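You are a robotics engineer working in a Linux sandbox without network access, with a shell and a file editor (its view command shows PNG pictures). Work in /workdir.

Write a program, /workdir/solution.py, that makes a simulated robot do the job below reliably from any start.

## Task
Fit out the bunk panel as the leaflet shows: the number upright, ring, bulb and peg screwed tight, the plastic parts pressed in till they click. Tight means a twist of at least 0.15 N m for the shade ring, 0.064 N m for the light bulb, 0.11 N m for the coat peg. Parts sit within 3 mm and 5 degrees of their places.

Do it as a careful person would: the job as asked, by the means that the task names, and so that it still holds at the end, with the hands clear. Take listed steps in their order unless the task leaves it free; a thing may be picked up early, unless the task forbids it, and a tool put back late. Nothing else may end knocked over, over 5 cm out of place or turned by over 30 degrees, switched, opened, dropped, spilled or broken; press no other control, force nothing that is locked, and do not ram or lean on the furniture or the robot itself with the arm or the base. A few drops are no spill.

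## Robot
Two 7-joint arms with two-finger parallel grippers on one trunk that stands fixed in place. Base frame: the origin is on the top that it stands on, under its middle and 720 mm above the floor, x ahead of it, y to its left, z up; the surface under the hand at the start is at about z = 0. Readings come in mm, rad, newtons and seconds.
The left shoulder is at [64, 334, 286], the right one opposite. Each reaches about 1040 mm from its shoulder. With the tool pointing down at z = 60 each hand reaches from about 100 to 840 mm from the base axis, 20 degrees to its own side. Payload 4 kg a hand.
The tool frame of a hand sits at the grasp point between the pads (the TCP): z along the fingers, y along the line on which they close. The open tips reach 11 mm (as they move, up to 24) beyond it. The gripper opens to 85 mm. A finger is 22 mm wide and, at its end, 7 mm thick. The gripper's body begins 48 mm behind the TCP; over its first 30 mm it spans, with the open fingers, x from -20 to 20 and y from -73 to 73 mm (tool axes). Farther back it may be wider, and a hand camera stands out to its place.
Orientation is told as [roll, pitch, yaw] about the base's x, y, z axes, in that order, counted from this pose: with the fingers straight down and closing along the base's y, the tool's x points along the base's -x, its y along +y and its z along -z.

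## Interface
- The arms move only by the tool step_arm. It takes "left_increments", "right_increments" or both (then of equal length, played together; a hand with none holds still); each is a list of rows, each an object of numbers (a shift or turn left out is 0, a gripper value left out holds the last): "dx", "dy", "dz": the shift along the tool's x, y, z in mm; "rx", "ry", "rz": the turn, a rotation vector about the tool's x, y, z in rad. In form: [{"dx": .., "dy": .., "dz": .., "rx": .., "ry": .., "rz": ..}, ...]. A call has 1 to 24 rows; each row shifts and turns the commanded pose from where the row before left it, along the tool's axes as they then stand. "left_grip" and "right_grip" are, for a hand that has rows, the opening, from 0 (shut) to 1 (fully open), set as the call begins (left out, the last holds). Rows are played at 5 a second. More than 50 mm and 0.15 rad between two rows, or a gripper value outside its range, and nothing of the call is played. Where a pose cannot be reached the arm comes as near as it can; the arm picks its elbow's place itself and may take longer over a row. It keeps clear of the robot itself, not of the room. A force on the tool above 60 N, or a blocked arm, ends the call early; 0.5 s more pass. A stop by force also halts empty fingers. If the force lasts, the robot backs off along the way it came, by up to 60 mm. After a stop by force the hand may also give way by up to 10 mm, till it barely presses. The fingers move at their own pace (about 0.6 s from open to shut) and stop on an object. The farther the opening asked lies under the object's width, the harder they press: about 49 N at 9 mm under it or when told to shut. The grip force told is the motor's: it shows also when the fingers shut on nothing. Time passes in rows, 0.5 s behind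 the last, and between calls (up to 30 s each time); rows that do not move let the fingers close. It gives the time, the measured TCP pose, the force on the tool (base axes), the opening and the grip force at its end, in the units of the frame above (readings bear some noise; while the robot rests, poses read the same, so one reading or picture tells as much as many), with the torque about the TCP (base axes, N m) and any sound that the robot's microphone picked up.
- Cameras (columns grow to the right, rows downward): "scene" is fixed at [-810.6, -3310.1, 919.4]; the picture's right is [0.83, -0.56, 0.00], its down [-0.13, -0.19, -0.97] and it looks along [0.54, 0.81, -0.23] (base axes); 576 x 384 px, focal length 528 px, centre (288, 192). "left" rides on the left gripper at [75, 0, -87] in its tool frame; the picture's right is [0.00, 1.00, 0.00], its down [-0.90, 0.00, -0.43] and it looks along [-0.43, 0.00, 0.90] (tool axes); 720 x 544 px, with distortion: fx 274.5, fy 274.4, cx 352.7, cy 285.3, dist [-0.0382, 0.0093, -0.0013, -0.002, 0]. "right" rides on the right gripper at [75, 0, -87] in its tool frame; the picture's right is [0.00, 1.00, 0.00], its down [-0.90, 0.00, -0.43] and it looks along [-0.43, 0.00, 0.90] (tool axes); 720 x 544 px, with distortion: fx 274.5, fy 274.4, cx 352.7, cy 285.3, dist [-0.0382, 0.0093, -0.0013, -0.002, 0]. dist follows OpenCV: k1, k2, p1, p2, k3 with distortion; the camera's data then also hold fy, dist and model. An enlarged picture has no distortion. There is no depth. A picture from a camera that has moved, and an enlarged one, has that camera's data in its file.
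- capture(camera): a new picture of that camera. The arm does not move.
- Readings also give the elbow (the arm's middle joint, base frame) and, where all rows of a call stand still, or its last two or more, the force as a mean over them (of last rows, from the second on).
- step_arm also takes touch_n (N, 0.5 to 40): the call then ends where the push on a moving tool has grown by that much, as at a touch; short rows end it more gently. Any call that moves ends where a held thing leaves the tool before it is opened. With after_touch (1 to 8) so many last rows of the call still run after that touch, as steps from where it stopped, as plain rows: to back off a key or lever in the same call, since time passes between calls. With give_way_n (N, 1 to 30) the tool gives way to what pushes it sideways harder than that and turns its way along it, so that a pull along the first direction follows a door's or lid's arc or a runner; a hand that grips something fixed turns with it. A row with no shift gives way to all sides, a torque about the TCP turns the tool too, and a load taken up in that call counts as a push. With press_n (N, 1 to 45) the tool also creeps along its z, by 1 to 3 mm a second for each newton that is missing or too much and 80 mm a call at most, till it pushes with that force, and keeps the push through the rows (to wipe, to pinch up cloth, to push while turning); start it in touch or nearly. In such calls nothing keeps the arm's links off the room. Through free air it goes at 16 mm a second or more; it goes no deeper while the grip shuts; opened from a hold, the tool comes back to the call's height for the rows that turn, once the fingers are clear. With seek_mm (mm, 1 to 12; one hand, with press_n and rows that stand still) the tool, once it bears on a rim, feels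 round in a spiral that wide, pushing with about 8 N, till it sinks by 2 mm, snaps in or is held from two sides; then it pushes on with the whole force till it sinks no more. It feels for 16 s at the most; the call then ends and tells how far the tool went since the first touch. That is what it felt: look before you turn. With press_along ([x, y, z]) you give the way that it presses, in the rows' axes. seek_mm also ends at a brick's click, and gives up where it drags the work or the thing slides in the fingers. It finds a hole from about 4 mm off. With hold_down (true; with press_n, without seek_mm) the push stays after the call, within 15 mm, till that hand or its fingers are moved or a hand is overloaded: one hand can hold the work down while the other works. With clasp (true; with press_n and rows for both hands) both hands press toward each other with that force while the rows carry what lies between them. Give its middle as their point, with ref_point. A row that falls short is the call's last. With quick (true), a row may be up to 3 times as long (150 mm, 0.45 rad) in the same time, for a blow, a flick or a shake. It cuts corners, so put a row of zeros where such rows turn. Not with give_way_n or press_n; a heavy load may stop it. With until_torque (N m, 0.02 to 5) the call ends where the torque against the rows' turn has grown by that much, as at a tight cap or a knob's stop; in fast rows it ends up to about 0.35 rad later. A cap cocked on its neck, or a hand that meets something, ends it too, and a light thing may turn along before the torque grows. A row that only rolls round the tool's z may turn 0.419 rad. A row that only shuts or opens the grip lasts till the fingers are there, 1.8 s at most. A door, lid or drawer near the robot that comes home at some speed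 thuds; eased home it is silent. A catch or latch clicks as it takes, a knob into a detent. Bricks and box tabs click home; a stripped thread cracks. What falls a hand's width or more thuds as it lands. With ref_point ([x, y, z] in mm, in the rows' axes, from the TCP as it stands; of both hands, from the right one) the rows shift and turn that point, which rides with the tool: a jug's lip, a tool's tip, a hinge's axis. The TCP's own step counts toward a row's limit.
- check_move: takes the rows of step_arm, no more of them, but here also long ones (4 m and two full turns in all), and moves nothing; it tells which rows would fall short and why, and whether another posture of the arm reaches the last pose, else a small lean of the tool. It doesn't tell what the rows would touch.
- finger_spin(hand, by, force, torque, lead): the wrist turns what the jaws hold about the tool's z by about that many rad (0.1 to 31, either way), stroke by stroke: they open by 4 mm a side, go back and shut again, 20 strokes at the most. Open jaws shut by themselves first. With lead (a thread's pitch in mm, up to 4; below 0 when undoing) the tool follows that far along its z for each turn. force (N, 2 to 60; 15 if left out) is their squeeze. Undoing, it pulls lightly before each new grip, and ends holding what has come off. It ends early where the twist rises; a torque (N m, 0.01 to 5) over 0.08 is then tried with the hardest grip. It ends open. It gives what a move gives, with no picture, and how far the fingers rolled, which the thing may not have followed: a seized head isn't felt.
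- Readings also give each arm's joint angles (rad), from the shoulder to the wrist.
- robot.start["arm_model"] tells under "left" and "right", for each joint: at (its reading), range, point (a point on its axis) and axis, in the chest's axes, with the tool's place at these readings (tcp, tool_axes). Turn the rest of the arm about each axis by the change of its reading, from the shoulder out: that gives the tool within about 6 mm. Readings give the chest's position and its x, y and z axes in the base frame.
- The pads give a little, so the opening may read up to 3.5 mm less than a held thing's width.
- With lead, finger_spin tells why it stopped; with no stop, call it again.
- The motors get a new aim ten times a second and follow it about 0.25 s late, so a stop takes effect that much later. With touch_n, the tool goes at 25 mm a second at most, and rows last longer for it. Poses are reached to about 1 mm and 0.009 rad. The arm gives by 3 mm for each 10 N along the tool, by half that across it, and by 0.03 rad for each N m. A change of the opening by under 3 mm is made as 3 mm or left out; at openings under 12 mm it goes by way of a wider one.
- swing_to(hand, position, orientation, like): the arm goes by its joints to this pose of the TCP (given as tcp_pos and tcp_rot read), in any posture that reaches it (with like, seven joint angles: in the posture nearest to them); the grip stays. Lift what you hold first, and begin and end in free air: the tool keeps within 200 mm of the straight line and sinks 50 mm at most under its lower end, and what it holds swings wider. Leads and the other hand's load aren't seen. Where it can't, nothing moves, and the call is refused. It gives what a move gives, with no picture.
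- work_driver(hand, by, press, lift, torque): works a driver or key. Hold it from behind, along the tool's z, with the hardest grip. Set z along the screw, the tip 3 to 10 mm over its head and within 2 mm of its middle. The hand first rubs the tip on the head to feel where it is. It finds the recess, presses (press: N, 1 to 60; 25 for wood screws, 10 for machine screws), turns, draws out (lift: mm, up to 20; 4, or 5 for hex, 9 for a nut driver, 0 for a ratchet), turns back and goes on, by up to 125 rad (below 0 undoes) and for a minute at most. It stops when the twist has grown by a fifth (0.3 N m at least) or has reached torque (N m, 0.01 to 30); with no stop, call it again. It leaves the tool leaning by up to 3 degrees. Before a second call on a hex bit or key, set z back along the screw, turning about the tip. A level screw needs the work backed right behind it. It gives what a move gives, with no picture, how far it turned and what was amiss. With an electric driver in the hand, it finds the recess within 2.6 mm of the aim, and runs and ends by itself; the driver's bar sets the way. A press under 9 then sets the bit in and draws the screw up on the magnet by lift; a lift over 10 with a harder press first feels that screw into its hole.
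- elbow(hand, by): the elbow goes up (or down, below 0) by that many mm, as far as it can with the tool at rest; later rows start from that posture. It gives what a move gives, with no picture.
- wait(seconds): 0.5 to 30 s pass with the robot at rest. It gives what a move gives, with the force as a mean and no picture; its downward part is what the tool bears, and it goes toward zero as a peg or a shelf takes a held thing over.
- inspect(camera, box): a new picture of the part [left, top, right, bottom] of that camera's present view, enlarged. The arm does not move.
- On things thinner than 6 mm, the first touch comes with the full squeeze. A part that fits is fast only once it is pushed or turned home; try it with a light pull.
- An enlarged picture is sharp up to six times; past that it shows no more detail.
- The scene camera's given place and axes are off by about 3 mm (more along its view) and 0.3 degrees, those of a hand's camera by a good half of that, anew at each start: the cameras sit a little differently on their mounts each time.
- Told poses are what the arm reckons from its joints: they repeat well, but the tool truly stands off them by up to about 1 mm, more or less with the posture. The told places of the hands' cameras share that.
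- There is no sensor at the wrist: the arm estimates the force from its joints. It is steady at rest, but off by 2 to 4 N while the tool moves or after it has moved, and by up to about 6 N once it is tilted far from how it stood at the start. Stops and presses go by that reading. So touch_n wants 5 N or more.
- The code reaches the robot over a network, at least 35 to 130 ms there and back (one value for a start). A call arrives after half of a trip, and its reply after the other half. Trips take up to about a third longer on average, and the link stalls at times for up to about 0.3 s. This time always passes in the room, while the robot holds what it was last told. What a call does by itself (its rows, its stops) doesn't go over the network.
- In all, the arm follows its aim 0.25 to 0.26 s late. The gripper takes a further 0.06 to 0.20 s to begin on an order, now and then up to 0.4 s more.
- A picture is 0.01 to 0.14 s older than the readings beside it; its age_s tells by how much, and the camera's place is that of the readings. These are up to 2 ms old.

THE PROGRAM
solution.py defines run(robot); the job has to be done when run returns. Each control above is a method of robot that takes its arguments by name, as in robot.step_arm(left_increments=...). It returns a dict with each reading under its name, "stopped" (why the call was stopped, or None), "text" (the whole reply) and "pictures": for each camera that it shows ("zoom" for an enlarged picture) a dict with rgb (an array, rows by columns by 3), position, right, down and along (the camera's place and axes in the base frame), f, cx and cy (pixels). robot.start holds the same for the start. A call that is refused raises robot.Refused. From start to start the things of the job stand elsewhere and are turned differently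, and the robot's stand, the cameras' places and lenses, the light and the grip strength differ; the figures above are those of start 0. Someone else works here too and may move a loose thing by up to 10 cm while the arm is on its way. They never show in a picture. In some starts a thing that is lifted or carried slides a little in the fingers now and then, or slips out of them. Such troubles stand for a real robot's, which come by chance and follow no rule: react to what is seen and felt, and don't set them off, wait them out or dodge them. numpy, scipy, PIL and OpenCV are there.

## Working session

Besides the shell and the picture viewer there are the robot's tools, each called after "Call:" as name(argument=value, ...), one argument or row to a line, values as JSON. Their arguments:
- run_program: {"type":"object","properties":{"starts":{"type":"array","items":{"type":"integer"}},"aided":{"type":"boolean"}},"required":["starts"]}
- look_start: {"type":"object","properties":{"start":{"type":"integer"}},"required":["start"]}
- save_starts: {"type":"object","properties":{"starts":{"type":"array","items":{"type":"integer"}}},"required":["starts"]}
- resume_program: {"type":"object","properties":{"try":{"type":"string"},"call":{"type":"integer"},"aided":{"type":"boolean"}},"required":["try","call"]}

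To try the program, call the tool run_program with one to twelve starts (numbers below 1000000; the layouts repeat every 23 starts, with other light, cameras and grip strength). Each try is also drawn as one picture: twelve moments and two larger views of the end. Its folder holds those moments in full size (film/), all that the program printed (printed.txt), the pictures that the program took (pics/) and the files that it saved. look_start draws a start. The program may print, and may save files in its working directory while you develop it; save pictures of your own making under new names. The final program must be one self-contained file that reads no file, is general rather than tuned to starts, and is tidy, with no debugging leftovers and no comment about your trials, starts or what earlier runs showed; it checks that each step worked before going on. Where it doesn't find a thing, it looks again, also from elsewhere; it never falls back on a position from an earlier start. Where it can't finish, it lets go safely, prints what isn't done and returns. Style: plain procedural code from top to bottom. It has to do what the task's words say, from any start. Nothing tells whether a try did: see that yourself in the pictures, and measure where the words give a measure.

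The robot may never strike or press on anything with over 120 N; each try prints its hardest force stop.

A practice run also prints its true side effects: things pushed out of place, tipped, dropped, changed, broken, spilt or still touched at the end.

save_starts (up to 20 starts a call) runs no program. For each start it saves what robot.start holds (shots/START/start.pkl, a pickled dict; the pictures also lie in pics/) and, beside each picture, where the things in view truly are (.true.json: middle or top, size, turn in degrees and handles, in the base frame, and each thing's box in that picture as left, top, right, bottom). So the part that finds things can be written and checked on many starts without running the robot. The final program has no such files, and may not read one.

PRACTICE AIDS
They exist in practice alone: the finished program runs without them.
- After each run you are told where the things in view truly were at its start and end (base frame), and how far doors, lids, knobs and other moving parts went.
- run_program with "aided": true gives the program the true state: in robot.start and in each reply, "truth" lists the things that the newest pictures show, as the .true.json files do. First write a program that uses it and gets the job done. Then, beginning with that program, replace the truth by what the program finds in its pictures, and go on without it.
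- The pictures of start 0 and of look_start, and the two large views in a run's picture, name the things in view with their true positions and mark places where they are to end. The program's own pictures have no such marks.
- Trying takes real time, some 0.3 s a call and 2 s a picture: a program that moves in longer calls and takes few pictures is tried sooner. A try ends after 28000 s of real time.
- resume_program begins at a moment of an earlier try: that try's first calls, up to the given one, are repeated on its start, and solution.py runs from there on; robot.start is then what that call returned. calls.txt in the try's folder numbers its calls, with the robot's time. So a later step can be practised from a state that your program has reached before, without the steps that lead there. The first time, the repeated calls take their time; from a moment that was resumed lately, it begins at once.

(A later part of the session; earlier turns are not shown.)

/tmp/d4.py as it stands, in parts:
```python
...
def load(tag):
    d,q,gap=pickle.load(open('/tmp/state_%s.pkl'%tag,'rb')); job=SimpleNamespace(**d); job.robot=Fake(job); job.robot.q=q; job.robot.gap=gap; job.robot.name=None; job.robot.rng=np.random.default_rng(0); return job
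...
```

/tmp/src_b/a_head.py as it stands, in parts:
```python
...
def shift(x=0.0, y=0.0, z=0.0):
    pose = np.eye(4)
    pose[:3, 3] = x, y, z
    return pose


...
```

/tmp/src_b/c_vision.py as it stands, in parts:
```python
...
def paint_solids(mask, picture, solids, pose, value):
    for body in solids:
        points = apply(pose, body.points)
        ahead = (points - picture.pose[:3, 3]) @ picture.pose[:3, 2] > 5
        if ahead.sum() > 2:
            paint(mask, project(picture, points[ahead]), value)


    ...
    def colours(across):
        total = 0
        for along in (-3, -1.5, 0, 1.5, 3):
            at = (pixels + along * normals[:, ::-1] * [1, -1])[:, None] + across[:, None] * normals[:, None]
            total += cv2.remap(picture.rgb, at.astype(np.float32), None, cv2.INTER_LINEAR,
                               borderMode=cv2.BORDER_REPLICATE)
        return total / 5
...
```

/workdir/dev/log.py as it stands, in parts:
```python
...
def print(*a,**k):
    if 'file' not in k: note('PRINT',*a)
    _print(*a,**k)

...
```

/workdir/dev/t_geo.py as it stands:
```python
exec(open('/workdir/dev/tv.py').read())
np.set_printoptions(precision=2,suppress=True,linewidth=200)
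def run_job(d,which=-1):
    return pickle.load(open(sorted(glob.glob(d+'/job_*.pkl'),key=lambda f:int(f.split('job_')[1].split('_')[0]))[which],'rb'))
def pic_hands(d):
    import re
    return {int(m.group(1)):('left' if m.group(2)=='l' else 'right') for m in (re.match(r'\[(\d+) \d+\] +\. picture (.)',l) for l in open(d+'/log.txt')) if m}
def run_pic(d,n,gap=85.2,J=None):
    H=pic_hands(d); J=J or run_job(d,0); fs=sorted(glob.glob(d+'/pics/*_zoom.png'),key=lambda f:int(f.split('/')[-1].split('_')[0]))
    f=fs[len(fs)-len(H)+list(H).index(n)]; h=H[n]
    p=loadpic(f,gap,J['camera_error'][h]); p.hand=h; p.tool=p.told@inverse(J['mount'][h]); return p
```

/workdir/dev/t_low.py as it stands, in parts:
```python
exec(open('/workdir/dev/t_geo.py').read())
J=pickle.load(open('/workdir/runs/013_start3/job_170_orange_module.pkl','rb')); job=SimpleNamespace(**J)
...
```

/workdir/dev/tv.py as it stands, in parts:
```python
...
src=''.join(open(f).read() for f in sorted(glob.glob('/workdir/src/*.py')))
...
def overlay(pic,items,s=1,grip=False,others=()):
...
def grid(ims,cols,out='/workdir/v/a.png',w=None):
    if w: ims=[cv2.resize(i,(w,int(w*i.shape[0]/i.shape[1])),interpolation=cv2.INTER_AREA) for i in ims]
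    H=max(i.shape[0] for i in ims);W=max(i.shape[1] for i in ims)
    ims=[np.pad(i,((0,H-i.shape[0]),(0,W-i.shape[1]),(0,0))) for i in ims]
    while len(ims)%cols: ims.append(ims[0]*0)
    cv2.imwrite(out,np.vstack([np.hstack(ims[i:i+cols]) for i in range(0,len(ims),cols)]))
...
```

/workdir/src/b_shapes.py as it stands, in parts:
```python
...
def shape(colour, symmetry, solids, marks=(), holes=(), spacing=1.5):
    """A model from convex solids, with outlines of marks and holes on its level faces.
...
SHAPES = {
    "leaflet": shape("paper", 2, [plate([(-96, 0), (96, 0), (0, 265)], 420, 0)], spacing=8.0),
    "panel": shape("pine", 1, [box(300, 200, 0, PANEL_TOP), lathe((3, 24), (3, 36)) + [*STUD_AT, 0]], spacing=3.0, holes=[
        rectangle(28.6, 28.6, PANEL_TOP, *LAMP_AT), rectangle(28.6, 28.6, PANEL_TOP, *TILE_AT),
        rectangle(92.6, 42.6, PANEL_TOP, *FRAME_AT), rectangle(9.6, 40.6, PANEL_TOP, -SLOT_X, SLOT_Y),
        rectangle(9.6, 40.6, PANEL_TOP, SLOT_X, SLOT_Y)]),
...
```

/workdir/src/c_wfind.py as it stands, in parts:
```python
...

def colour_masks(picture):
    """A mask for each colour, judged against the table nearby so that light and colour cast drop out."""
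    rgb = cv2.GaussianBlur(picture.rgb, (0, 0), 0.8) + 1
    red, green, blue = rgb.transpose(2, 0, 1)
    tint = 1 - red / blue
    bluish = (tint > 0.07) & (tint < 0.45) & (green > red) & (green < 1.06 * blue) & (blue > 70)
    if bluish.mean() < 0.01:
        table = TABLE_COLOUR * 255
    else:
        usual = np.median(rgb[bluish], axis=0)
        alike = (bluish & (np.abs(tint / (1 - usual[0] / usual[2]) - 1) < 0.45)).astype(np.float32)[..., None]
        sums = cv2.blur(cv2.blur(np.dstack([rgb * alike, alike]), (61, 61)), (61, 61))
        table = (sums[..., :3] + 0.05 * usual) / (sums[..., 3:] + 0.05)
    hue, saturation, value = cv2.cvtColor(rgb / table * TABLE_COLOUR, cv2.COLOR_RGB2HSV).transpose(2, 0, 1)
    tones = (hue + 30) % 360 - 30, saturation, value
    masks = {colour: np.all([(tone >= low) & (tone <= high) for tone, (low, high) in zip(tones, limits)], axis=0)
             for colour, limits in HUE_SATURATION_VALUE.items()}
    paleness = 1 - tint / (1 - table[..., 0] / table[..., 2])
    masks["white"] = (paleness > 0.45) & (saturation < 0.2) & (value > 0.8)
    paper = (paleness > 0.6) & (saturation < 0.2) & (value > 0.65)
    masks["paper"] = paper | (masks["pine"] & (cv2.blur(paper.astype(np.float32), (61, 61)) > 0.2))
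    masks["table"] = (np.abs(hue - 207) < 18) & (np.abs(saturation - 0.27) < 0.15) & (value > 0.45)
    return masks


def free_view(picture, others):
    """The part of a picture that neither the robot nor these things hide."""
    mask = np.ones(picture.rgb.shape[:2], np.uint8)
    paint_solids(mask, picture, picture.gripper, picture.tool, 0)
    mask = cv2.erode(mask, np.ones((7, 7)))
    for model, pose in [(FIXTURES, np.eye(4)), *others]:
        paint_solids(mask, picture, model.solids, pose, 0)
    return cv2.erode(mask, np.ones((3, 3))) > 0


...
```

```bash
cd /workdir; python3 dev/lg.py 029_start0 > /tmp/l0.txt; grep  "=====\|FORCED\|PRINT\|drag\|best_match\|approach" /tmp/l0.txt | cut -c1-200 | awk '/orange/,/blue/' | head -30;  grep  "=====\|FORCED\|PRINT\|drag\|best_match\|approach" /tmp/l0.txt | cut -c1-200 | awk '/== left br/,/== right br/' | head -30; grep -n "60 N\|force on" runs/029_start0/log.txt | cut -c1-250
```

```text
234 634s ===== orange module
240  approach orange module right cost 2.6 open 48 lean 0/0 base None from (342.5 -704.3 13 | 14.7 89.9 166.2) to (340 -615 12 | -90 90 0)
252 666s ===== orange module
257  approach orange module right cost 6.1 open 48 lean 60/30 base None from (341.8 -615.4 12.1 | -13.9 89.8 75.9) to (340 -600 0 | 0 0 -120)
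269 699s ===== orange module
273  approach orange module right cost 3.8 open 48 lean 0/0 base panel from (339.6 -598.8 0.6 | 0 0 -120.1) to (387.7 -253.1 14.2 | -0.1 -0.1 -92.5)
291 742s ===== frame
294  approach frame right cost 2.4 open 20 lean 15/15 base None from (386.5 -282.5 11.8 | 0 0.1 87.5) to (460 -540 0 | 0 0 90)
305 768s ===== frame
308  approach frame right cost 3.9 open 20 lean 0/0 base panel from (460.8 -540 0 | 0 0 89.8) to (386.5 -282.7 11.1 | 0 -0.2 -92.3)
326 806s ===== orange module
329  approach orange module right cost 4.2 open 48 lean 0/0 base panel from (339.4 -598.8 0.9 | 0 0 -120.2) to (387.8 -253.5 14 | -0.1 0 -92.5)
367 871s ===== blue module
608 1403s ===== left bracket
612  approach left bracket right cost 2.8 open 25 lean 0/0 base panel from (129 157.2 3.7 | 0.1 0 -71) to (291.5 -121.6 9.3 | 0 -0.2 -92.5)
617  FORCED DROP left bracket (128.9 99.2 62.5 | 0 0 -74.1)
618  PRINT forced drop
626  best_match left bracket [622,624,626] table 0.32 (79.4 43.8 6.5 | -153.3 89.7 -10.7) space 0.38 (79.7 43.7 7.2 | -159.4 88.7 -16.7) => 0.33 cpu 5.7
626 1431s ===== left bracket
626  approach TROUBLE no way to take the left bracket
626  PRINT no way to take the left bracket
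639  best_match left bracket [629,636,639] table 0.29 (78.1 45.2 5.2 | -58.6 90 84.2) space 0.34 (78.1 45.2 5.2 | -35.6 89.9 107.2) => 0.29 cpu 5.6
639 1473s ===== left bracket
651  drag left bracket (78.1 45.2 5.2 | -35.6 89.9 107.2) -> (78.1 105.2 5.2 | -35.6 89.9 107.2)
651  approach TROUBLE no way to take the left bracket
651  PRINT no way to take the left bracket
661  best_match left bracket [655,658,661] table 0.28 (79.4 106.1 5.1 | 16.9 89.6 160) space 0.35 (79.3 106.3 4.3 | 2.3 87.5 145.8) => 0.30 cpu 5.4
661 1527s ===== left bracket
669  drag left bracket (79.3 106.3 4.3 | 2.3 87.5 145.8) -> (36.9 148.7 4.3 | 2.3 87.5 145.8)
669  approach TROUBLE no way to take the left bracket
669  PRINT no way to take the left bracket
681  best_match left bracket [671,678,681] table 0.33 (36.6 149.9 5 | -114.5 89.9 28.4) space 0.39 (36.6 149.9 5 | -91.9 89.7 51.1) => 0.33 cpu 5.5
681 1580s ===== left bracket
689  approach left bracket right cost 6.3 open 80 lean 15/15 base None from (36.9 149.1 5.1 | -19.4 89.9 123.4) to (386.9 89.6 4.5 | -60 90 0)
701 1626s ===== left bracket
708  approach left bracket left cost 9.4 open 80 lean 45/45 base None from (388 90.5 4.7 | 120.4 89.9 -179.4) to (400 60 0 | 0 0 -150)
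725 1671s ===== left bracket
731  approach left bracket right cost 4 open 25 lean 0/0 base panel from (400.9 57.7 -0.4 | 0 0.1 -150.4) to (291.5 -121.6 9.3 | 0 -0.2 -92.5)
748 1713s ===== right bracket
658:[466 1062]     step_arm r 6 {'press_n': 45, 'give_way_n': 3} -> [384.7, -310.1, 67.6] F [0.6, -1.6, 1.2] M [0.17, 0.25, 0.04] gap 0.0 32.0  stopped in row 2 (right hand): the force on the tool passed its limit at 60 N (the readings are from {'hea
659:[467 1063]     step_arm r 4 {'press_n': 30, 'give_way_n': 3} -> [384.8, -310.1, 67.4] F [-3.7, -1.8, 29.9] M [0.19, 0.37, -0.01] gap 0.0 39.3   {'stops so far': '1, the hardest at 60 N'}
660:[468 1064]     step_arm r 4 {'press_n': 18, 'give_way_n': 3} -> [384.7, -310.1, 67.5] F [0.2, -3.0, 16.7] M [0.18, 0.29, 0.01] gap 0.0 39.3   {'stops so far': '1, the hardest at 60 N'}
661:[469 1066]     step_arm r 4 {'press_n': 9, 'give_way_n': 3} -> [384.7, -310.0, 67.5] F [1.7, -2.9, 9.1] M [0.19, 0.23, 0.01] gap 0.0 32.2   {'stops so far': '1, the hardest at 60 N'}
662:[470 1067]     step_arm r 4 {'press_n': 3, 'give_way_n': 3} -> [383.5, -310.2, 67.6] F [1.6, -0.6, 1.8] M [0.09, 0.05, 0.0] gap 0.0 32.4   {'stops so far': '1, the hardest at 60 N'}
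663:[471 1068]     step_arm r 5 {} -> [384.4, -310.9, 136.6] F [1.1, 1.0, -0.7] M [-0.26, 0.35, -0.07] gap 0.0 32.1   {'stops so far': '1, the hardest at 60 N'}
671:[474 1075]     swing_to r 0 {} -> [133.2, -569.1, 86.3] F [2.9, -0.7, -0.3] M [0.15, 0.43, 0.11] gap 0.0 31.6   {'stops so far': '1, the hardest at 60 N'}
672:[475 1076]     step_arm r 1 {} -> [133.7, -569.4, 85.5] F [2.4, -0.7, -0.2] M [0.13, 0.34, 0.12] gap 0.0 31.9   {'stops so far': '1, the hardest at 60 N'}
676:[477 1078]     step_arm r 1 {'right_grip': 0.871} -> [135.0, -567.4, 81.9] F [1.9, -0.2, -0.2] M [-0.13, 0.29, 0.14] gap 74.5 0.0   {'stops so far': '1, the hardest at 60 N'}
677:[478 1081]     step_arm r 12 {'touch_n': 9} -> [131.3, -551.9, 23.9] F [0.1, -0.6, 0.0] M [0.05, 0.05, 0.05] gap 74.5 0.1   {'stops so far': '1, the hardest at 60 N'}
678:[479 1082]     step_arm r 3 {'right_grip': 0.541} -> [131.3, -552.0, 24.0] F [-1.2, -0.1, 0.9] M [-0.02, -0.14, 0.02] gap 58.0 49.1   {'stops so far': '1, the hardest at 60 N'}
679:[480 1084]     step_arm r 3 {} -> [131.8, -551.9, 44.1] F [0.7, 0.7, -0.9] M [-0.15, 0.1, -0.07] gap 58.0 49.0  part(349.2 -196.2 20.5 | -0.2 0.1 15.9)  {'stops so far': '1, the hardest at 60 N'}
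681:[481 1085]     step_arm r 3 {} -> [167.7, -572.5, 38.0] F [-0.1, 1.0, -0.3] M [-0.32, 0.07, 0.11] gap 58.0 48.7  part(368.3 -159.6 14.5 | 0.5 -0.0 22.4)  {'stops so far': '1, the hardest at 60 N'}
683:[482 1086]     step_arm r 3 {'right_grip': 0.847} -> [221.8, -603.8, 38.3] F [-1.6, 1.8, 0.9] M [-0.42, -0.23, 0.0] gap 72.8 0.0  part(397.6 -104.7 14.9 | 0.4 -0.2 32.4)  {'stops so far': '1, the hardest at 60 N'}
688:[483 1087]     step_arm r 3 {'right_grip': 0.824} -> [222.1, -603.7, 38.1] F [0.3, 0.7, 0.2] M [-0.18, 0.05, 0.01] gap 69.5 0.0   {'stops so far': '1, the hardest at 60 N'}
689:[484 1089]     step_arm r 5 {} -> [229.5, -618.7, 101.5] F [0.7, 1.1, -1.8] M [-0.14, 0.18, -0.13] gap 69.5 0.1   {'stops so far': '1, the hardest at 60 N'}
690:[485 1091]     step_arm r 5 {} -> [182.4, -535.2, 210.4] F [1.0, -1.6, -0.3] M [0.15, 0.19, -0.05] gap 69.5 0.0   {'stops so far': '1, the hardest at 60 N'}
692:[487 1094]     swing_to r 0 {} -> [214.3, -531.9, 213.2] F [0.2, 0.3, 1.2] M [-0.15, 0.07, -0.01] gap 69.5 0.1   {'stops so far': '1, the hardest at 60 N'}
693:[488 1094]     step_arm r 1 {} -> [214.2, -531.9, 214.1] F [1.8, -0.7, -1.7] M [-0.16, 0.38, -0.18] gap 69.5 0.1   {'stops so far': '1, the hardest at 60 N'}
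695:[490 1096]     step_arm r 5 {} -> [254.1, -564.9, 219.6] F [0.8, 0.4, 0.4] M [-0.2, 0.13, 0.11] gap 69.5 0.0   {'stops so far': '1, the hardest at 60 N'}
700:[492 1101]     step_arm r 8 {} -> [170.5, -572.8, 89.5] F [1.2, 0.3, 0.6] M [0.02, 0.14, 0.02] gap 69.5 0.0   {'stops so far': '1, the hardest at 60 N'}
704:[494 1103]     step_arm r 1 {'right_grip': 0.871} -> [171.8, -572.0, 83.9] F [0.2, 0.2, 1.0] M [-0.11, 0.02, 0.07] gap 74.8 0.0   {'stops so far': '1, the hardest at 60 N'}
705:[495 1106]     step_arm r 13 {'touch_n': 9} -> [171.6, -571.3, 24.5] F [1.6, 0.1, 1.0] M [-0.1, 0.29, -0.05] gap 74.8 0.0   {'stops so far': '1, the hardest at 60 N'}
706:[496 1108]     step_arm r 3 {'right_grip': 0.541} -> [171.6, -571.2, 24.6] F [2.0, 0.7, 0.8] M [-0.23, 0.31, -0.03] gap 58.0 48.7   {'stops so far': '1, the hardest at 60 N'}
707:[497 1109]     step_arm r 3 {} -> [172.0, -571.8, 44.2] F [1.8, 0.7, -1.7] M [-0.15, 0.24, -0.18] gap 58.0 48.3  part(371.4 -154.1 20.4 | -0.1 0.2 23.2)  {'stops so far': '1, the hardest at 60 N'}
709:[498 1114]     step_arm r 24 {} -> [409.5, -403.9, 76.5] F [0.9, -0.3, -0.2] M [-0.11, 0.18, 0.0] gap 58.0 49.1  part(192.2 76.5 52.7 | 0.5 -0.5 143.6)  {'stops so far': '1, the hardest at 60 N'}
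710:[499 1116]     step_arm r 3 {} -> [405.8, -356.5, 83.7] F [0.4, -0.8, -0.7] M [0.04, 0.08, 0.04] gap 58.0 48.2  part(145.0 70.7 59.9 | -0.0 -0.4 159.2)  {'stops so far': '1, the hardest at 60 N'}
711:[500 1117]     elbow r 0 {'by': 300} -> [406.1, -356.8, 83.2] F [1.3, 0.1, -0.2] M [-0.05, 0.31, -0.01] gap 58.0 48.7  part(145.3 70.9 59.4 | 0.2 -0.4 159.1)  {'stops so far': '1, the hardest at 60 N'}
712:[501 1118]     step_arm r 5 {} -> [386.6, -282.1, 75.5] F [1.1, 0.3, -0.5] M [-0.12, 0.22, 0.07] gap 58.0 48.8  part(71.6 48.1 51.5 | -0.2 0.2 -179.8)  {'stops so far': '1, the hardest at 60 N'}
713:[502 1119]     step_arm r 1 {} -> [386.6, -282.4, 75.6] F [1.0, 0.4, -0.4] M [-0.13, 0.21, 0.05] gap 58.0 48.9  part(71.9 48.1 51.6 | -0.2 0.2 -179.9)  {'stops so far': '1, the hardest at 60 N'}
719:[505 1121]     step_arm r 2 {} -> [385.6, -282.2, 70.6] F [0.7, 0.9, -0.5] M [-0.19, 0.16, 0.12] gap 58.0 48.9  part(72.3 47.3 46.6 | 0.3 -0.4 179.7)  {'stops so far': '1, the hardest at 60 N'}
720:[506 1123]     step_arm r 10 {'touch_n': 7} -> [386.1, -282.1, 53.1] F [2.0, -0.9, 2.0] M [0.04, 0.32, 0.06] gap 58.0 48.9  part(72.2 47.8 29.1 | 0.2 -0.4 179.7) stopped in row 9 (right hand): touch {'stops so far': '1, the hardest at 60 N'}
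721:[507 1125]     step_arm r 6 {'press_n': 15, 'give_way_n': 3} -> [386.6, -282.0, 52.7] F [-0.7, -1.5, 14.4] M [0.02, 0.36, 0.09] gap 58.0 48.8  part(72.2 48.5 28.7 | -0.2 -0.1 179.7)  {'stops so far': '1, the hardest at 60 N'}
722:[508 1127]     step_arm r 6 {'press_n': 30, 'give_way_n': 3} -> [386.7, -282.1, 52.6] F [-2.0, -1.7, 29.5] M [0.03, 0.48, 0.13] gap 58.0 49.0  part(72.3 48.6 28.6 | -0.3 -0.1 179.8)  {'stops so far': '1, the hardest at 60 N'}
723:[509 1128]     step_arm r 4 {'press_n': 18, 'give_way_n': 3} -> [386.4, -281.8, 52.7] F [1.6, -2.1, 16.4] M [0.0, 0.41, 0.07] gap 58.0 49.3  part(72.0 48.3 28.7 | -0.3 -0.1 179.7)  {'stops so far': '1, the hardest at 60 N'}
724:[510 1129]     step_arm r 4 {'press_n': 9, 'give_way_n': 3} -> [386.3, -281.8, 52.8] F [1.9, -1.0, 9.0] M [0.01, 0.35, 0.07] gap 58.0 48.7  part(72.0 48.2 28.8 | -0.2 -0.1 179.7)  {'stops so far': '1, the hardest at 60 N'}
725:[511 1131]     step_arm r 4 {'press_n': 3, 'give_way_n': 3} -> [385.6, -282.2, 53.0] F [5.2, -1.2, 3.0] M [0.08, 0.47, 0.05] gap 58.0 49.5  part(72.4 47.5 29.0 | -0.3 -0.1 179.7)  {'stops so far': '1, the hardest at 60 N'}
726:[512 1132]     step_arm r 3 {'right_grip': 0.788} -> [384.4, -282.5, 51.8] F [0.9, 1.8, 0.4] M [-0.31, 0.15, 0.05] gap 66.8 0.1   {'stops so far': '1, the hardest at 60 N'}
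727:[513 1134]     step_arm r 5 {} -> [384.4, -282.0, 117.6] F [2.0, 0.4, -0.7] M [-0.08, 0.25, -0.06] gap 66.8 0.0   {'stops so far': '1, the hardest at 60 N'}
728:[514 1135]     step_arm r 3 {'right_grip': 0.471} -> [384.4, -282.0, 117.4] F [2.1, 0.4, -0.6] M [-0.09, 0.28, -0.03] gap 39.6 0.1   {'stops so far': '1, the hardest at 60 N'}
729:[515 1137]     swing_to r 0 {} -> [385.8, -283.1, 78.0] F [0.7, 1.4, 0.4] M [-0.25, 0.16, 0.0] gap 39.6 0.1   {'stops so far': '1, the hardest at 60 N'}
730:[516 1138]     step_arm r 1 {} -> [386.5, -282.2, 78.0] F [1.5, -0.7, -0.8] M [0.0, 0.15, 0.04] gap 39.6 0.1   {'stops so far': '1, the hardest at 60 N'}
731:[517 1140]     step_arm r 9 {'touch_n': 7} -> [385.4, -282.9, 63.0] F [1.5, -0.4, 2.0] M [-0.1, 0.21, -0.01] gap 39.6 0.2  stopped in row 7 (right hand): touch {'stops so far': '1, the hardest at 60 N'}
732:[518 1142]     step_arm r 6 {'press_n': 15, 'give_way_n': 3} -> [386.7, -283.1, 62.6] F [0.2, -0.9, 13.5] M [-0.01, 0.07, 0.01] gap 40.0 2.1   {'stops so far': '1, the hardest at 60 N'}
733:[519 1143]     step_arm r 6 {'press_n': 30, 'give_way_n': 3} -> [386.5, -282.9, 61.5] F [-3.2, -0.6, 28.6] M [-0.11, 0.16, 0.03] gap 38.8 8.4   {'heard': 'snap', 'stops so far': '1, the hardest at 60 N'}
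734:[520 1145]     step_arm r 4 {'press_n': 18, 'give_way_n': 3} -> [386.4, -282.9, 61.6] F [0.5, 0.4, 17.9] M [-0.12, 0.07, 0.03] gap 38.8 7.1   {'stops so far': '1, the hardest at 60 N'}
735:[521 1146]     step_arm r 4 {'press_n': 9, 'give_way_n': 3} -> [386.5, -283.0, 61.8] F [2.2, -0.2, -0.5] M [-0.02, 0.42, -0.06] gap 40.5 0.0  stopped in row 4 (right hand): the held thing left the tool {'stops so far': '1, the hardest at 60 N'}
736:[522 1148]     step_arm r 4 {'press_n': 3, 'give_way_n': 3} -> [386.7, -282.8, 61.5] F [1.7, 0.1, 2.0] M [-0.1, 0.42, -0.05] gap 40.5 0.1   {'stops so far': '1, the hardest at 60 N'}
737:[523 1149]     step_arm r 5 {} -> [385.4, -282.6, 127.4] F [0.3, -0.7, 0.0] M [0.07, 0.11, -0.13] gap 40.5 0.0   {'stops so far': '1, the hardest at 60 N'}
745:[526 1159]     swing_to r 0 {} -> [299.8, -564.8, 329.7] F [2.8, 0.7, -1.1] M [-0.17, 0.47, -0.02] gap 40.5 0.1   {'stops so far': '1, the hardest at 60 N'}
746:[527 1160]     step_arm r 1 {} -> [300.0, -564.8, 330.6] F [1.9, -1.3, -0.8] M [0.11, 0.32, -0.03] gap 40.5 0.1   {'stops so far': '1, the hardest at 60 N'}
747:[528 1164]     swing_to l 0 {} -> [507.6, 146.0, 78.7] F [-2.3, -1.1, 1.8] M [0.19, -0.27, -0.04] gap 61.2 0.0   {'stops so far': '1, the hardest at 60 N'}
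748:[529 1164]     step_arm l 1 {} -> [508.0, 146.6, 80.0] F [-1.7, -2.4, 3.3] M [0.33, -0.42, -0.24] gap 61.2 0.0   {'stops so far': '1, the hardest at 60 N'}
752:[531 1165]     step_arm l 1 {'left_grip': 0.541} -> [503.8, 147.3, 75.6] F [-2.0, -2.3, 5.0] M [0.46, -0.77, 0.1] gap 46.1 0.1   {'stops so far': '1, the hardest at 60 N'}
753:[532 1168]     step_arm l 12 {'touch_n': 9} -> [468.1, 143.2, 28.8] F [-0.9, -3.0, 3.3] M [0.57, -0.47, 0.0] gap 46.1 0.1   {'stops so far': '1, the hardest at 60 N'}
754:[533 1170]     step_arm l 3 {'left_grip': 0.212} -> [468.2, 143.1, 29.1] F [-0.2, -1.8, 3.4] M [0.3, -0.31, 0.04] gap 29.9 49.2   {'stops so far': '1, the hardest at 60 N'}
755:[534 1171]     step_arm l 3 {} -> [468.3, 143.1, 48.6] F [-2.9, -2.0, 2.8] M [0.37, -0.61, -0.21] gap 29.9 48.4  part(-351.2 70.9 31.2 | 0.0 81.9 98.5)  {'stops so far': '1, the hardest at 60 N'}
757:[535 1174]     step_arm l 12 {} -> [393.4, 208.1, 57.1] F [-1.9, -0.2, 0.8] M [0.18, -0.37, -0.35] gap 29.9 48.7  part(-426.6 6.4 23.3 | 40.6 25.9 156.3)  {'stops so far': '1, the hardest at 60 N'}
758:[536 1175]     elbow l 0 {'by': 300} -> [392.8, 208.4, 57.0] F [-1.3, -3.1, 1.5] M [0.35, -0.3, -0.36] gap 29.9 48.7  part(-426.6 5.6 23.2 | 40.7 26.0 156.9)  {'stops so far': '1, the hardest at 60 N'}
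759:[537 1177]     step_arm l 5 {} -> [373.1, 198.8, 59.1] F [-1.0, -1.2, 1.2] M [-0.03, -0.18, -0.35] gap 29.9 48.7  part(-421.3 3.7 18.4 | 19.6 6.5 153.5)  {'stops so far': '1, the hardest at 60 N'}
760:[538 1178]     elbow l 0 {'by': 300} -> [373.3, 198.9, 59.0] F [-1.8, -1.6, 2.9] M [0.16, -0.32, -0.35] gap 29.9 48.9  part(-421.4 3.7 18.3 | 19.7 6.5 153.6)  {'stops so far': '1, the hardest at 60 N'}
761:[539 1180]     step_arm l 5 {} -> [394.2, 109.5, 54.3] F [-1.0, -1.2, 0.5] M [0.03, -0.07, -0.12] gap 29.9 48.9  part(-330.8 43.4 12.2 | 0.3 -0.0 152.3)  {'stops so far': '1, the hardest at 60 N'}
762:[540 1181]     step_arm l 1 {} -> [393.5, 110.1, 54.5] F [0.2, -2.4, 0.7] M [0.12, -0.1, 0.02] gap 29.9 48.9  part(-331.2 42.9 12.4 | -0.2 0.1 152.8)  {'stops so far': '1, the hardest at 60 N'}
765:[542 1182]     step_arm l 2 {} -> [393.8, 110.4, 48.8] F [-0.8, -2.5, 1.3] M [0.24, -0.3, 0.01] gap 29.9 48.9  part(-331.2 43.8 6.0 | 0.1 -0.0 152.4)  {'stops so far': '1, the hardest at 60 N'}
< truncated lines 104-298 >
...step_arm l 12 {'touch_n': 9} -> [239.9, 121.3, 76.9] F [-0.1, -2.8, 2.5] M [0.44, -0.18, 0.15] gap 24.8 0.1   {'stops so far': '1, the hardest at 60 N'}
1096:[777 1769]     step_arm l 3 {'left_grip': 0.0} -> [240.0, 121.2, 77.0] F [-0.2, -3.1, 3.0] M [0.53, -0.15, 0.16] gap 8.8 48.8   {'stops so far': '1, the hardest at 60 N'}
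1097:[778 1771]     step_arm l 5 {} -> [239.3, 121.2, 111.6] F [-0.1, -0.3, 2.1] M [0.1, -0.02, -0.06] gap 8.8 49.1  part(-325.0 -119.3 37.7 | -0.2 0.1 21.7)  {'stops so far': '1, the hardest at 60 N'}
1099:[779 1776]     step_arm l 18 {} -> [186.6, -146.3, 140.8] F [0.0, -1.2, 1.2] M [0.16, -0.09, -0.06] gap 8.8 48.5  part(-55.5 -159.1 67.6 | -0.2 0.0 5.5)  {'stops so far': '1, the hardest at 60 N'}
1101:[780 1777]     step_arm l 3 {'left_grip': 0.268} -> [239.2, -172.8, 164.9] F [-0.8, -1.1, -0.6] M [0.14, -0.13, 0.07] gap 22.8 0.1  part(-31.3 -105.3 91.6 | -0.2 -0.2 3.4)  {'stops so far': '1, the hardest at 60 N'}
1106:[781 1778]     step_arm l 3 {'left_grip': 0.245} -> [239.3, -172.9, 166.3] F [0.0, -1.0, 1.3] M [0.18, 0.01, -0.03] gap 20.1 0.0   {'stops so far': '1, the hardest at 60 N'}
1107:[782 1780]     step_arm l 5 {} -> [238.0, -173.1, 231.2] F [0.5, -2.3, 1.1] M [0.4, 0.02, -0.02] gap 20.1 0.1   {'stops so far': '1, the hardest at 60 N'}
1108:[783 1784]     swing_to l 0 {} -> [303.3, -134.3, 212.2] F [-1.4, -1.4, 2.3] M [0.25, -0.41, 0.06] gap 20.1 0.0   {'stops so far': '1, the hardest at 60 N'}
1109:[784 1785]     step_arm l 1 {} -> [303.4, -134.3, 212.1] F [0.5, -2.5, 2.4] M [0.22, -0.07, -0.09] gap 20.1 0.0   {'stops so far': '1, the hardest at 60 N'}
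1111:[786 1790]     swing_to l 0 {} -> [296.9, -107.7, 207.1] F [-1.6, -2.8, 4.1] M [0.41, -0.47, -0.26] gap 20.1 0.2   {'stops so far': '1, the hardest at 60 N'}
1112:[787 1790]     step_arm l 1 {} -> [296.6, -107.1, 206.2] F [-0.5, -2.7, 3.3] M [0.35, -0.36, -0.2] gap 20.1 0.0   {'stops so far': '1, the hardest at 60 N'}
1114:[789 1798]     swing_to l 0 {} -> [307.5, -177.4, 214.6] F [-0.2, -2.1, 3.5] M [0.39, -0.26, -0.18] gap 20.1 0.0   {'stops so far': '1, the hardest at 60 N'}
1115:[790 1799]     step_arm l 1 {} -> [308.5, -177.5, 214.4] F [-0.7, -1.6, 2.1] M [0.25, -0.11, -0.04] gap 20.1 0.0   {'stops so far': '1, the hardest at 60 N'}
1121:[792 1811]     swing_to l 0 {} -> [290.3, -83.1, 134.4] F [-0.4, -1.6, 3.3] M [0.35, -0.18, 0.06] gap 20.1 0.0   {'stops so far': '1, the hardest at 60 N'}
1122:[793 1814]     swing_to l 0 {} -> [173.5, -106.5, 170.1] F [-1.2, -1.3, 1.8] M [0.27, -0.36, 0.18] gap 20.1 0.0   {'stops so far': '1, the hardest at 60 N'}
1123:[794 1816]     step_arm l 3 {} -> [175.6, -107.6, 78.3] F [1.1, -2.2, 2.6] M [0.34, 0.01, 0.09] gap 20.1 0.0   {'stops so far': '1, the hardest at 60 N'}
1127:[796 1817]     step_arm l 1 {'left_grip': 0.988} -> [173.4, -109.7, 72.5] F [-1.8, -2.2, 1.9] M [0.3, -0.32, 0.33] gap 84.0 0.1   {'stops so far': '1, the hardest at 60 N'}
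1128:[797 1820]     step_arm l 12 {'touch_n': 9} -> [170.6, -140.8, 21.5] F [0.4, -1.9, 3.4] M [0.47, 0.03, 0.23] gap 84.0 0.1   {'stops so far': '1, the hardest at 60 N'}
1129:[798 1822]     step_arm l 3 {'left_grip': 0.659} -> [170.5, -140.8, 21.6] F [0.6, -2.1, 3.5] M [0.37, -0.04, 0.09] gap 68.0 49.0   {'stops so far': '1, the hardest at 60 N'}
1130:[799 1823]     step_arm l 3 {} -> [171.3, -140.2, 41.8] F [0.0, -2.0, 1.4] M [0.32, -0.24, -0.13] gap 68.0 48.9  part(-50.4 -139.2 24.2 | 90.0 -0.2 -1.2)  {'stops so far': '1, the hardest at 60 N'}
1132:[800 1826]     step_arm l 3 {} -> [171.5, -140.0, 129.7] F [2.4, -3.0, 3.1] M [0.62, 0.2, -0.05] gap 68.0 48.8  part(-50.8 -138.9 112.1 | 90.0 -0.1 -1.2)  {'stops so far': '1, the hardest at 60 N'}
1134:[802 1827]     step_arm l 2 {} -> [171.0, -140.1, 170.1] F [-1.0, -5.1, 1.9] M [0.71, -0.15, 0.03] gap 68.0 49.2  part(-50.8 -139.3 152.5 | 90.0 -0.1 -1.2)  {'stops so far': '1, the hardest at 60 N'}
1136:[804 1828]     step_arm l 2 {} -> [171.5, -140.2, 220.3] F [-0.2, -2.2, 0.5] M [0.14, -0.12, 0.03] gap 68.0 48.4  part(-50.8 -138.7 202.7 | 90.0 -0.1 -1.2)  {'stops so far': '1, the hardest at 60 N'}
1137:[805 1832]     swing_to l 0 {} -> [411.8, -438.1, 284.2] F [0.8, -3.5, 3.3] M [0.35, 0.05, 0.22] gap 68.0 48.4  part(254.8 96.7 306.0 | 151.6 2.9 -43.2)  {'stops so far': '1, the hardest at 60 N'}
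1140:[808 1834]     step_arm l 2 {} -> [411.9, -437.7, 339.5] F [0.9, -3.5, 1.0] M [0.18, 0.18, 0.1] gap 68.0 48.9  part(254.3 96.9 361.3 | 151.5 3.0 -43.2)  {'stops so far': '1, the hardest at 60 N'}
1146:[813 1835]     step_arm l 1 {} -> [411.7, -437.8, 339.7] F [0.9, -3.5, 1.2] M [0.19, 0.16, 0.1] gap 68.0 49.3  part(254.4 96.7 361.5 | 151.5 3.0 -43.2)  {'stops so far': '1, the hardest at 60 N'}
1147:[814 1839]     elbow l 0 {'by': 300} -> [411.5, -437.8, 339.7] F [0.6, -3.0, 1.4] M [0.16, 0.02, 0.13] gap 68.0 48.6  part(254.4 96.5 361.5 | 151.5 3.0 -43.2)  {'stops so far': '1, the hardest at 60 N'}
1148:[815 1841]     step_arm l 4 {} -> [394.5, -474.2, 314.5] F [1.2, -3.2, 1.0] M [0.14, 0.11, 0.22] gap 68.0 49.0  part(293.4 68.9 339.4 | 165.8 19.4 -46.6)  {'stops so far': '1, the hardest at 60 N'}
1149:[816 1843]     elbow l 0 {'by': 300} -> [393.7, -474.3, 314.4] F [0.7, -3.6, 2.5] M [0.35, 0.14, 0.21] gap 68.0 48.4  part(293.5 68.1 339.3 | 165.8 19.3 -46.8)  {'stops so far': '1, the hardest at 60 N'}
1150:[817 1848]     step_arm l 17 {} -> [339.2, -583.5, 141.4] F [-0.5, -3.8, 3.9] M [0.63, -0.04, 0.07] gap 68.0 49.0  part(393.6 -19.8 132.8 | -85.3 89.6 7.3)  {'stops so far': '1, the hardest at 60 N'}
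1151:[818 1849]     step_arm l 1 {} -> [338.3, -581.8, 130.2] F [1.1, -2.9, 2.9] M [0.46, 0.09, -0.01] gap 68.0 49.0  part(391.9 -20.9 121.8 | 163.3 89.6 -103.9)  {'stops so far': '1, the hardest at 60 N'}
1152:[819 1850]     step_arm l 1 {} -> [337.5, -583.5, 135.2] F [-0.4, -2.6, 1.2] M [0.27, -0.07, 0.05] gap 68.0 48.9  part(393.5 -21.6 126.5 | 30.7 90.0 123.3)  {'stops so far': '1, the hardest at 60 N'}
1155:[821 1851]     step_arm l 2 {} -> [337.2, -581.4, 129.9] F [0.5, -1.9, 2.3] M [0.33, -0.12, 0.18] gap 68.0 48.8  part(392.8 -20.5 120.0 | -93.8 89.9 -1.2)  {'stops so far': '1, the hardest at 60 N'}
1156:[822 1852]     step_arm l 3 {'touch_n': 7} -> [337.2, -581.2, 124.6] F [1.1, -3.4, 1.9] M [0.23, -0.03, 0.17] gap 68.0 49.2  part(392.7 -20.5 114.7 | -111.1 89.9 -18.4)  {'stops so far': '1, the hardest at 60 N'}
1157:[823 1853]     step_arm l 3 {'left_grip': 1.0} -> [337.2, -581.1, 124.5] F [1.5, -3.7, 3.0] M [0.31, -0.01, 0.1] gap 84.8 0.1   {'stops so far': '1, the hardest at 60 N'}
1158:[824 1855]     step_arm l 5 {} -> [337.3, -526.3, 158.9] F [0.5, -2.1, 2.8] M [0.42, -0.09, 0.11] gap 84.8 0.0   {'stops so far': '1, the hardest at 60 N'}
1161:[825 1861]     swing_to l 0 {} -> [664.0, -163.4, 445.5] F [0.3, -3.2, 0.7] M [0.01, -0.22, 0.41] gap 84.8 0.1   {'stops so far': '1, the hardest at 60 N'}
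1162:[826 1866]     swing_to l 0 {} -> [619.4, 449.5, 367.9] F [-0.3, 0.5, 1.4] M [0.05, -0.11, -0.15] gap 84.8 0.0   {'stops so far': '1, the hardest at 60 N'}
1163:[827 1871]     swing_to l 0 {} -> [300.0, 565.2, 329.3] F [0.8, 0.3, 3.1] M [-0.09, 0.06, -0.02] gap 84.8 0.1   {'stops so far': '1, the hardest at 60 N'}
1164:[828 1871]     step_arm l 1 {} -> [299.9, 565.1, 330.8] F [-0.7, -0.8, 2.2] M [0.21, -0.15, -0.13] gap 84.8 0.1   {'stops so far': '1, the hardest at 60 N'}
1165:[829 1874]     swing_to r 0 {} -> [394.9, -657.3, 324.3] F [0.1, 2.9, -0.7] M [-0.59, 0.09, -0.22] gap 17.7 0.1   {'stops so far': '1, the hardest at 60 N'}
1166:[830 1878]     swing_to r 0 {} -> [417.2, -599.8, 171.3] F [0.3, 0.4, -0.7] M [-0.2, 0.11, 0.05] gap 17.7 0.1   {'stops so far': '1, the hardest at 60 N'}
1167:[831 1879]     step_arm r 1 {} -> [416.4, -601.5, 172.4] F [0.9, 0.1, -1.9] M [-0.17, 0.37, 0.06] gap 17.7 0.0   {'stops so far': '1, the hardest at 60 N'}
1171:[833 1880]     step_arm r 1 {'right_grip': 0.294} -> [410.8, -598.5, 167.4] F [1.1, 0.9, -1.7] M [-0.03, 0.3, 0.2] gap 24.8 0.1   {'stops so far': '1, the hardest at 60 N'}
1172:[834 1884]     step_arm r 12 {'touch_n': 9} -> [368.3, -600.3, 125.0] F [0.4, -0.3, -2.1] M [0.12, 0.32, 0.08] gap 24.8 0.1   {'stops so far': '1, the hardest at 60 N'}
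1173:[835 1885]     step_arm r 3 {'right_grip': 0.0} -> [368.4, -600.2, 125.1] F [0.4, -0.2, -1.8] M [0.14, 0.34, 0.07] gap 8.8 48.1   {'stops so far': '1, the hardest at 60 N'}
1174:[836 1886]     step_arm r 3 {} -> [368.5, -599.8, 145.2] F [-0.1, 1.2, -3.4] M [-0.14, 0.37, 0.09] gap 8.8 49.0  part(392.6 -22.9 135.3 | -88.5 89.6 4.2)  {'stops so far': '1, the hardest at 60 N'}
1176:[837 1891]     step_arm r 20 {} -> [419.2, -605.3, 115.7] F [1.1, -0.6, 0.2] M [-0.06, 0.18, 0.12] gap 8.8 49.2  part(386.6 52.0 63.3 | 38.1 24.0 154.8)  {'stops so far': '1, the hardest at 60 N'}
1177:[838 1892]     elbow r 0 {'by': 300} -> [419.0, -605.0, 115.3] F [1.5, 1.3, -0.6] M [-0.17, 0.21, 0.16] gap 8.8 48.8  part(386.2 51.7 63.0 | 38.2 23.9 154.9)  {'stops so far': '1, the hardest at 60 N'}
1178:[839 1894]     step_arm r 6 {} -> [445.6, -608.1, 92.8] F [1.5, 0.4, -2.7] M [0.02, 0.05, 0.14] gap 8.8 48.4  part(383.2 111.6 26.2 | 11.8 3.7 152.7)  {'stops so far': '1, the hardest at 60 N'}
1179:[840 1895]     elbow r 0 {'by': 300} -> [445.8, -607.3, 92.8] F [1.7, 0.5, -0.6] M [-0.14, 0.18, 0.04] gap 8.8 48.4  part(382.5 111.5 26.2 | 11.9 3.8 152.8)  {'stops so far': '1, the hardest at 60 N'}
1180:[841 1896]     step_arm r 3 {} -> [455.6, -608.9, 79.5] F [1.4, -0.7, 0.1] M [-0.06, 0.15, 0.14] gap 8.8 49.3  part(386.0 135.6 11.8 | 0.2 -0.0 152.8)  {'stops so far': '1, the hardest at 60 N'}
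1181:[842 1897]     step_arm r 1 {} -> [455.6, -609.0, 79.3] F [0.1, -0.2, -1.6] M [0.04, -0.03, -0.03] gap 8.8 49.1  part(386.5 136.1 11.6 | -0.3 0.1 152.4)  {'stops so far': '1, the hardest at 60 N'}
1184:[844 1899]     step_arm r 3 {} -> [453.8, -609.6, 71.7] F [1.3, 0.5, 0.5] M [-0.23, 0.26, 0.23] gap 8.8 49.1  part(386.3 134.6 6.1 | 0.3 0.5 152.7)  {'stops so far': '1, the hardest at 60 N'}
1185:[845 1900]     step_arm r 3 {'touch_n': 7} -> [454.9, -609.6, 66.4] F [0.6, 1.1, 5.2] M [-0.33, 0.24, 0.05] gap 8.8 48.7  part(386.5 135.5 0.8 | 0.3 0.8 152.7)  {'stops so far': '1, the hardest at 60 N'}
1186:[846 1902]     step_arm r 3 {'right_grip': 0.315} -> [454.8, -609.6, 66.4] F [1.0, 0.3, 0.3] M [-0.16, 0.06, 0.08] gap 26.9 0.1   {'stops so far': '1, the hardest at 60 N'}
1187:[847 1903]     step_arm r 5 {} -> [430.6, -650.0, 109.6] F [0.3, -0.1, -0.4] M [-0.01, 0.11, -0.08] gap 26.9 0.1   {'stops so far': '1, the hardest at 60 N'}
1188:[848 1904]     step_arm r 1 {} -> [431.9, -649.3, 111.4] F [0.0, 0.4, -0.6] M [-0.09, 0.08, -0.12] gap 26.9 0.0   {'stops so far': '1, the hardest at 60 N'}
1190:[849 1906]     step_arm r 7 {} -> [460.4, -600.2, 138.5] F [-1.2, 1.0, -0.8] M [-0.24, -0.21, 0.01] gap 26.9 0.0   {'stops so far': '1, the hardest at 60 N'}
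1194:[851 1908]     step_arm r 1 {'right_grip': 0.294} -> [460.4, -601.9, 132.1] F [1.2, -0.1, 0.0] M [-0.01, 0.2, 0.1] gap 24.0 0.1   {'stops so far': '1, the hardest at 60 N'}
1195:[852 1911]     step_arm r 12 {'touch_n': 9} -> [460.0, -601.5, 73.4] F [0.0, -0.2, -0.4] M [-0.15, 0.04, 0.04] gap 24.0 0.0   {'stops so far': '1, the hardest at 60 N'}
1196:[853 1912]     step_arm r 3 {'right_grip': 0.0} -> [459.7, -601.4, 73.4] F [0.6, -0.5, 0.2] M [-0.02, 0.14, -0.02] gap 8.8 49.1   {'stops so far': '1, the hardest at 60 N'}
1197:[854 1913]     step_arm r 3 {} -> [460.4, -601.9, 93.9] F [2.8, 1.4, -1.8] M [-0.27, 0.43, -0.17] gap 8.8 48.9  part(388.7 136.9 20.3 | -0.1 0.2 152.6)  {'stops so far': '1, the hardest at 60 N'}
1199:[855 1918]     step_arm r 15 {} -> [358.0, -421.2, 109.7] F [0.0, -0.1, 0.8] M [-0.13, -0.07, -0.04] gap 8.8 48.8  part(213.2 23.9 35.9 | -0.4 0.9 79.0)  {'stops so far': '1, the hardest at 60 N'}
1200:[856 1919]     elbow r 0 {'by': 300} -> [358.1, -421.2, 109.4] F [-0.8, -0.3, -0.4] M [-0.12, -0.2, -0.04] gap 8.8 48.9  part(213.2 24.2 35.6 | -0.4 0.8 79.0)  {'stops so far': '1, the hardest at 60 N'}
1201:[857 1922]     step_arm r 13 {} -> [379.1, -226.5, 173.5] F [0.0, -0.4, -2.2] M [0.04, 0.05, 0.0] gap 8.8 49.1  part(16.1 36.9 99.2 | 0.1 0.3 15.5)  {'stops so far': '1, the hardest at 60 N'}
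1202:[858 1924]     elbow r 0 {'by': 300} -> [379.4, -226.8, 173.1] F [1.4, 0.2, -2.2] M [-0.07, 0.16, 0.06] gap 8.8 48.8  part(16.4 37.1 98.8 | 0.1 0.3 15.7)  {'stops so far': '1, the hardest at 60 N'}
1203:[859 1926]     step_arm r 4 {} -> [306.4, -206.6, 161.3] F [-1.1, -0.3, -0.1] M [0.02, -0.13, -0.01] gap 8.8 48.5  part(-0.2 -36.5 87.1 | 0.2 -0.0 0.1)  {'stops so far': '1, the hardest at 60 N'}
1204:[860 1926]     step_arm r 1 {} -> [308.4, -206.3, 162.5] F [0.1, 0.5, -0.5] M [-0.16, 0.01, -0.06] gap 8.8 49.1  part(-0.8 -35.1 88.3 | -0.3 0.1 -0.1)  {'stops so far': '1, the hardest at 60 N'}
1210:[863 1928]     step_arm r 2 {} -> [304.4, -205.9, 155.9] F [0.0, -0.1, -1.4] M [-0.01, 0.12, -0.05] gap 8.8 48.2  part(0.0 -36.6 81.9 | 0.1 0.1 -0.1)  {'stops so far': '1, the hardest at 60 N'}
1211:[864 1934]     step_arm r 24 {'touch_n': 7} -> [303.7, -207.2, 97.2] F [1.1, -1.4, 2.8] M [0.52, 0.22, 0.03] gap 8.8 49.0  part(1.5 -37.0 23.2 | 0.2 0.0 -0.1)  {'stops so far': '1, the hardest at 60 N'}
1212:[865 1935]     step_arm r 1 {'touch_n': 7} -> [303.5, -207.2, 97.1] F [-0.2, -0.2, -0.2] M [0.02, 0.05, 0.07] gap 8.8 48.8  part(1.6 -37.2 23.1 | 0.2 -0.1 0.0) stopped in row 1 (right hand): touch {'stops so far': '1, the hardest at 60 N'}
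1213:[866 1937]     step_arm r 6 {'press_n': 15, 'give_way_n': 3} -> [304.0, -207.1, 96.9] F [-2.4, -1.6, 16.9] M [-0.42, 0.22, 0.08] gap 8.8 48.7  part(1.3 -36.9 22.9 | 0.1 0.0 -0.0)  {'stops so far': '1, the hardest at 60 N'}
1214:[867 1938]     step_arm r 4 {'press_n': 9, 'give_way_n': 3} -> [304.0, -207.3, 96.8] F [0.3, -1.8, 9.0] M [-0.3, 0.29, -0.03] gap 8.8 48.5  part(1.2 -37.2 22.8 | -0.2 0.3 0.0)  {'stops so far': '1, the hardest at 60 N'}
1215:[868 1939]     step_arm r 4 {'press_n': 3, 'give_way_n': 3} -> [303.9, -207.6, 97.3] F [0.5, 0.3, 3.3] M [-0.19, 0.33, -0.06] gap 8.8 48.8  part(1.1 -37.0 23.3 | 0.1 0.6 0.0)  {'stops so far': '1, the hardest at 60 N'}
1216:[869 1941]     step_arm r 3 {'right_grip': 0.209} -> [303.9, -207.5, 97.1] F [1.1, -1.0, 0.1] M [0.06, 0.2, 0.02] gap 18.0 0.0   {'stops so far': '1, the hardest at 60 N'}
1217:[870 1943]     step_arm r 5 {} -> [301.6, -207.7, 161.4] F [0.6, 1.8, -1.4] M [-0.29, 0.17, -0.18] gap 18.0 0.1   {'stops so far': '1, the hardest at 60 N'}
1223:[873 1944]     step_arm l 1 {} -> [300.3, 564.9, 329.5] F [-0.2, -0.4, 1.4] M [0.12, -0.05, -0.09] gap 84.8 0.1   {'stops so far': '1, the hardest at 60 N'}
1224:[874 1949]     swing_to r 0 {} -> [300.3, -564.9, 330.1] F [1.4, 0.2, -0.1] M [-0.17, 0.28, -0.16] gap 18.0 0.0   {'stops so far': '1, the hardest at 60 N'}
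1225:[875 1950]     step_arm r 1 {} -> [300.3, -565.1, 330.1] F [0.7, 0.6, -1.6] M [-0.24, 0.21, -0.12] gap 18.0 0.0   {'stops so far': '1, the hardest at 60 N'}
```

```bash
cd /workdir; cat > /tmp/b4.py <<'E'
exec(open('/workdir/dev/t_geo.py').read())
s=src[src.index('def colour_masks'):src.index('def free_view')].replace('def colour_masks','def tones_of').replace('    masks = {colour','    return tones\n    masks = {colour')
exec(s)
d='runs/029_start13'
J=pickle.load(open(d+'/job_764_match_right_bracket.pkl','rb')); job=SimpleNamespace(**J)
name='right bracket'; m=SHAPES[name]
pics=[run_pic(d,n,85.2,J) for n in (758,761,764)]
T=shift(441.3,175.8,4.8); T[:3,:3]=Rotation.from_euler('xyz',[-60.1,89.9,-179.5],degrees=True).as_matrix()
for p in pics:
    p.colours=colour_masks(p); t=np.dstack(tones_of(p)); k=np.zeros(t.shape[:2],np.uint8); paint_solids(k,p,m.solids,T,1)
    k=cv2.erode(k,np.ones((5,5)))>0
    print(np.percentile(t[k],[10,50,90],axis=0).T, np.median(p.rgb[k],axis=0))
grid([overlay(p,[]) for p in pics]+[np.dstack([p.colours['brown'].astype(np.uint8)*255]*3) for p in pics],3,w=440)
E
OMP_NUM_THREADS=1 python3 /tmp/b4.py
```

```text
[[19.28 21.33 23.38]
 [ 0.23  0.27  0.39]
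 [ 0.54  0.61  0.68]] [173. 137. 112.]
[[17.93 20.3  28.7 ]
 [ 0.16  0.17  0.24]
 [ 0.6   0.65  0.69]] [192. 161. 142.]
[[19.36 22.22 23.43]
 [ 0.23  0.32  0.4 ]
 [ 0.35  0.61  0.68]] [155. 120.  97.]
```

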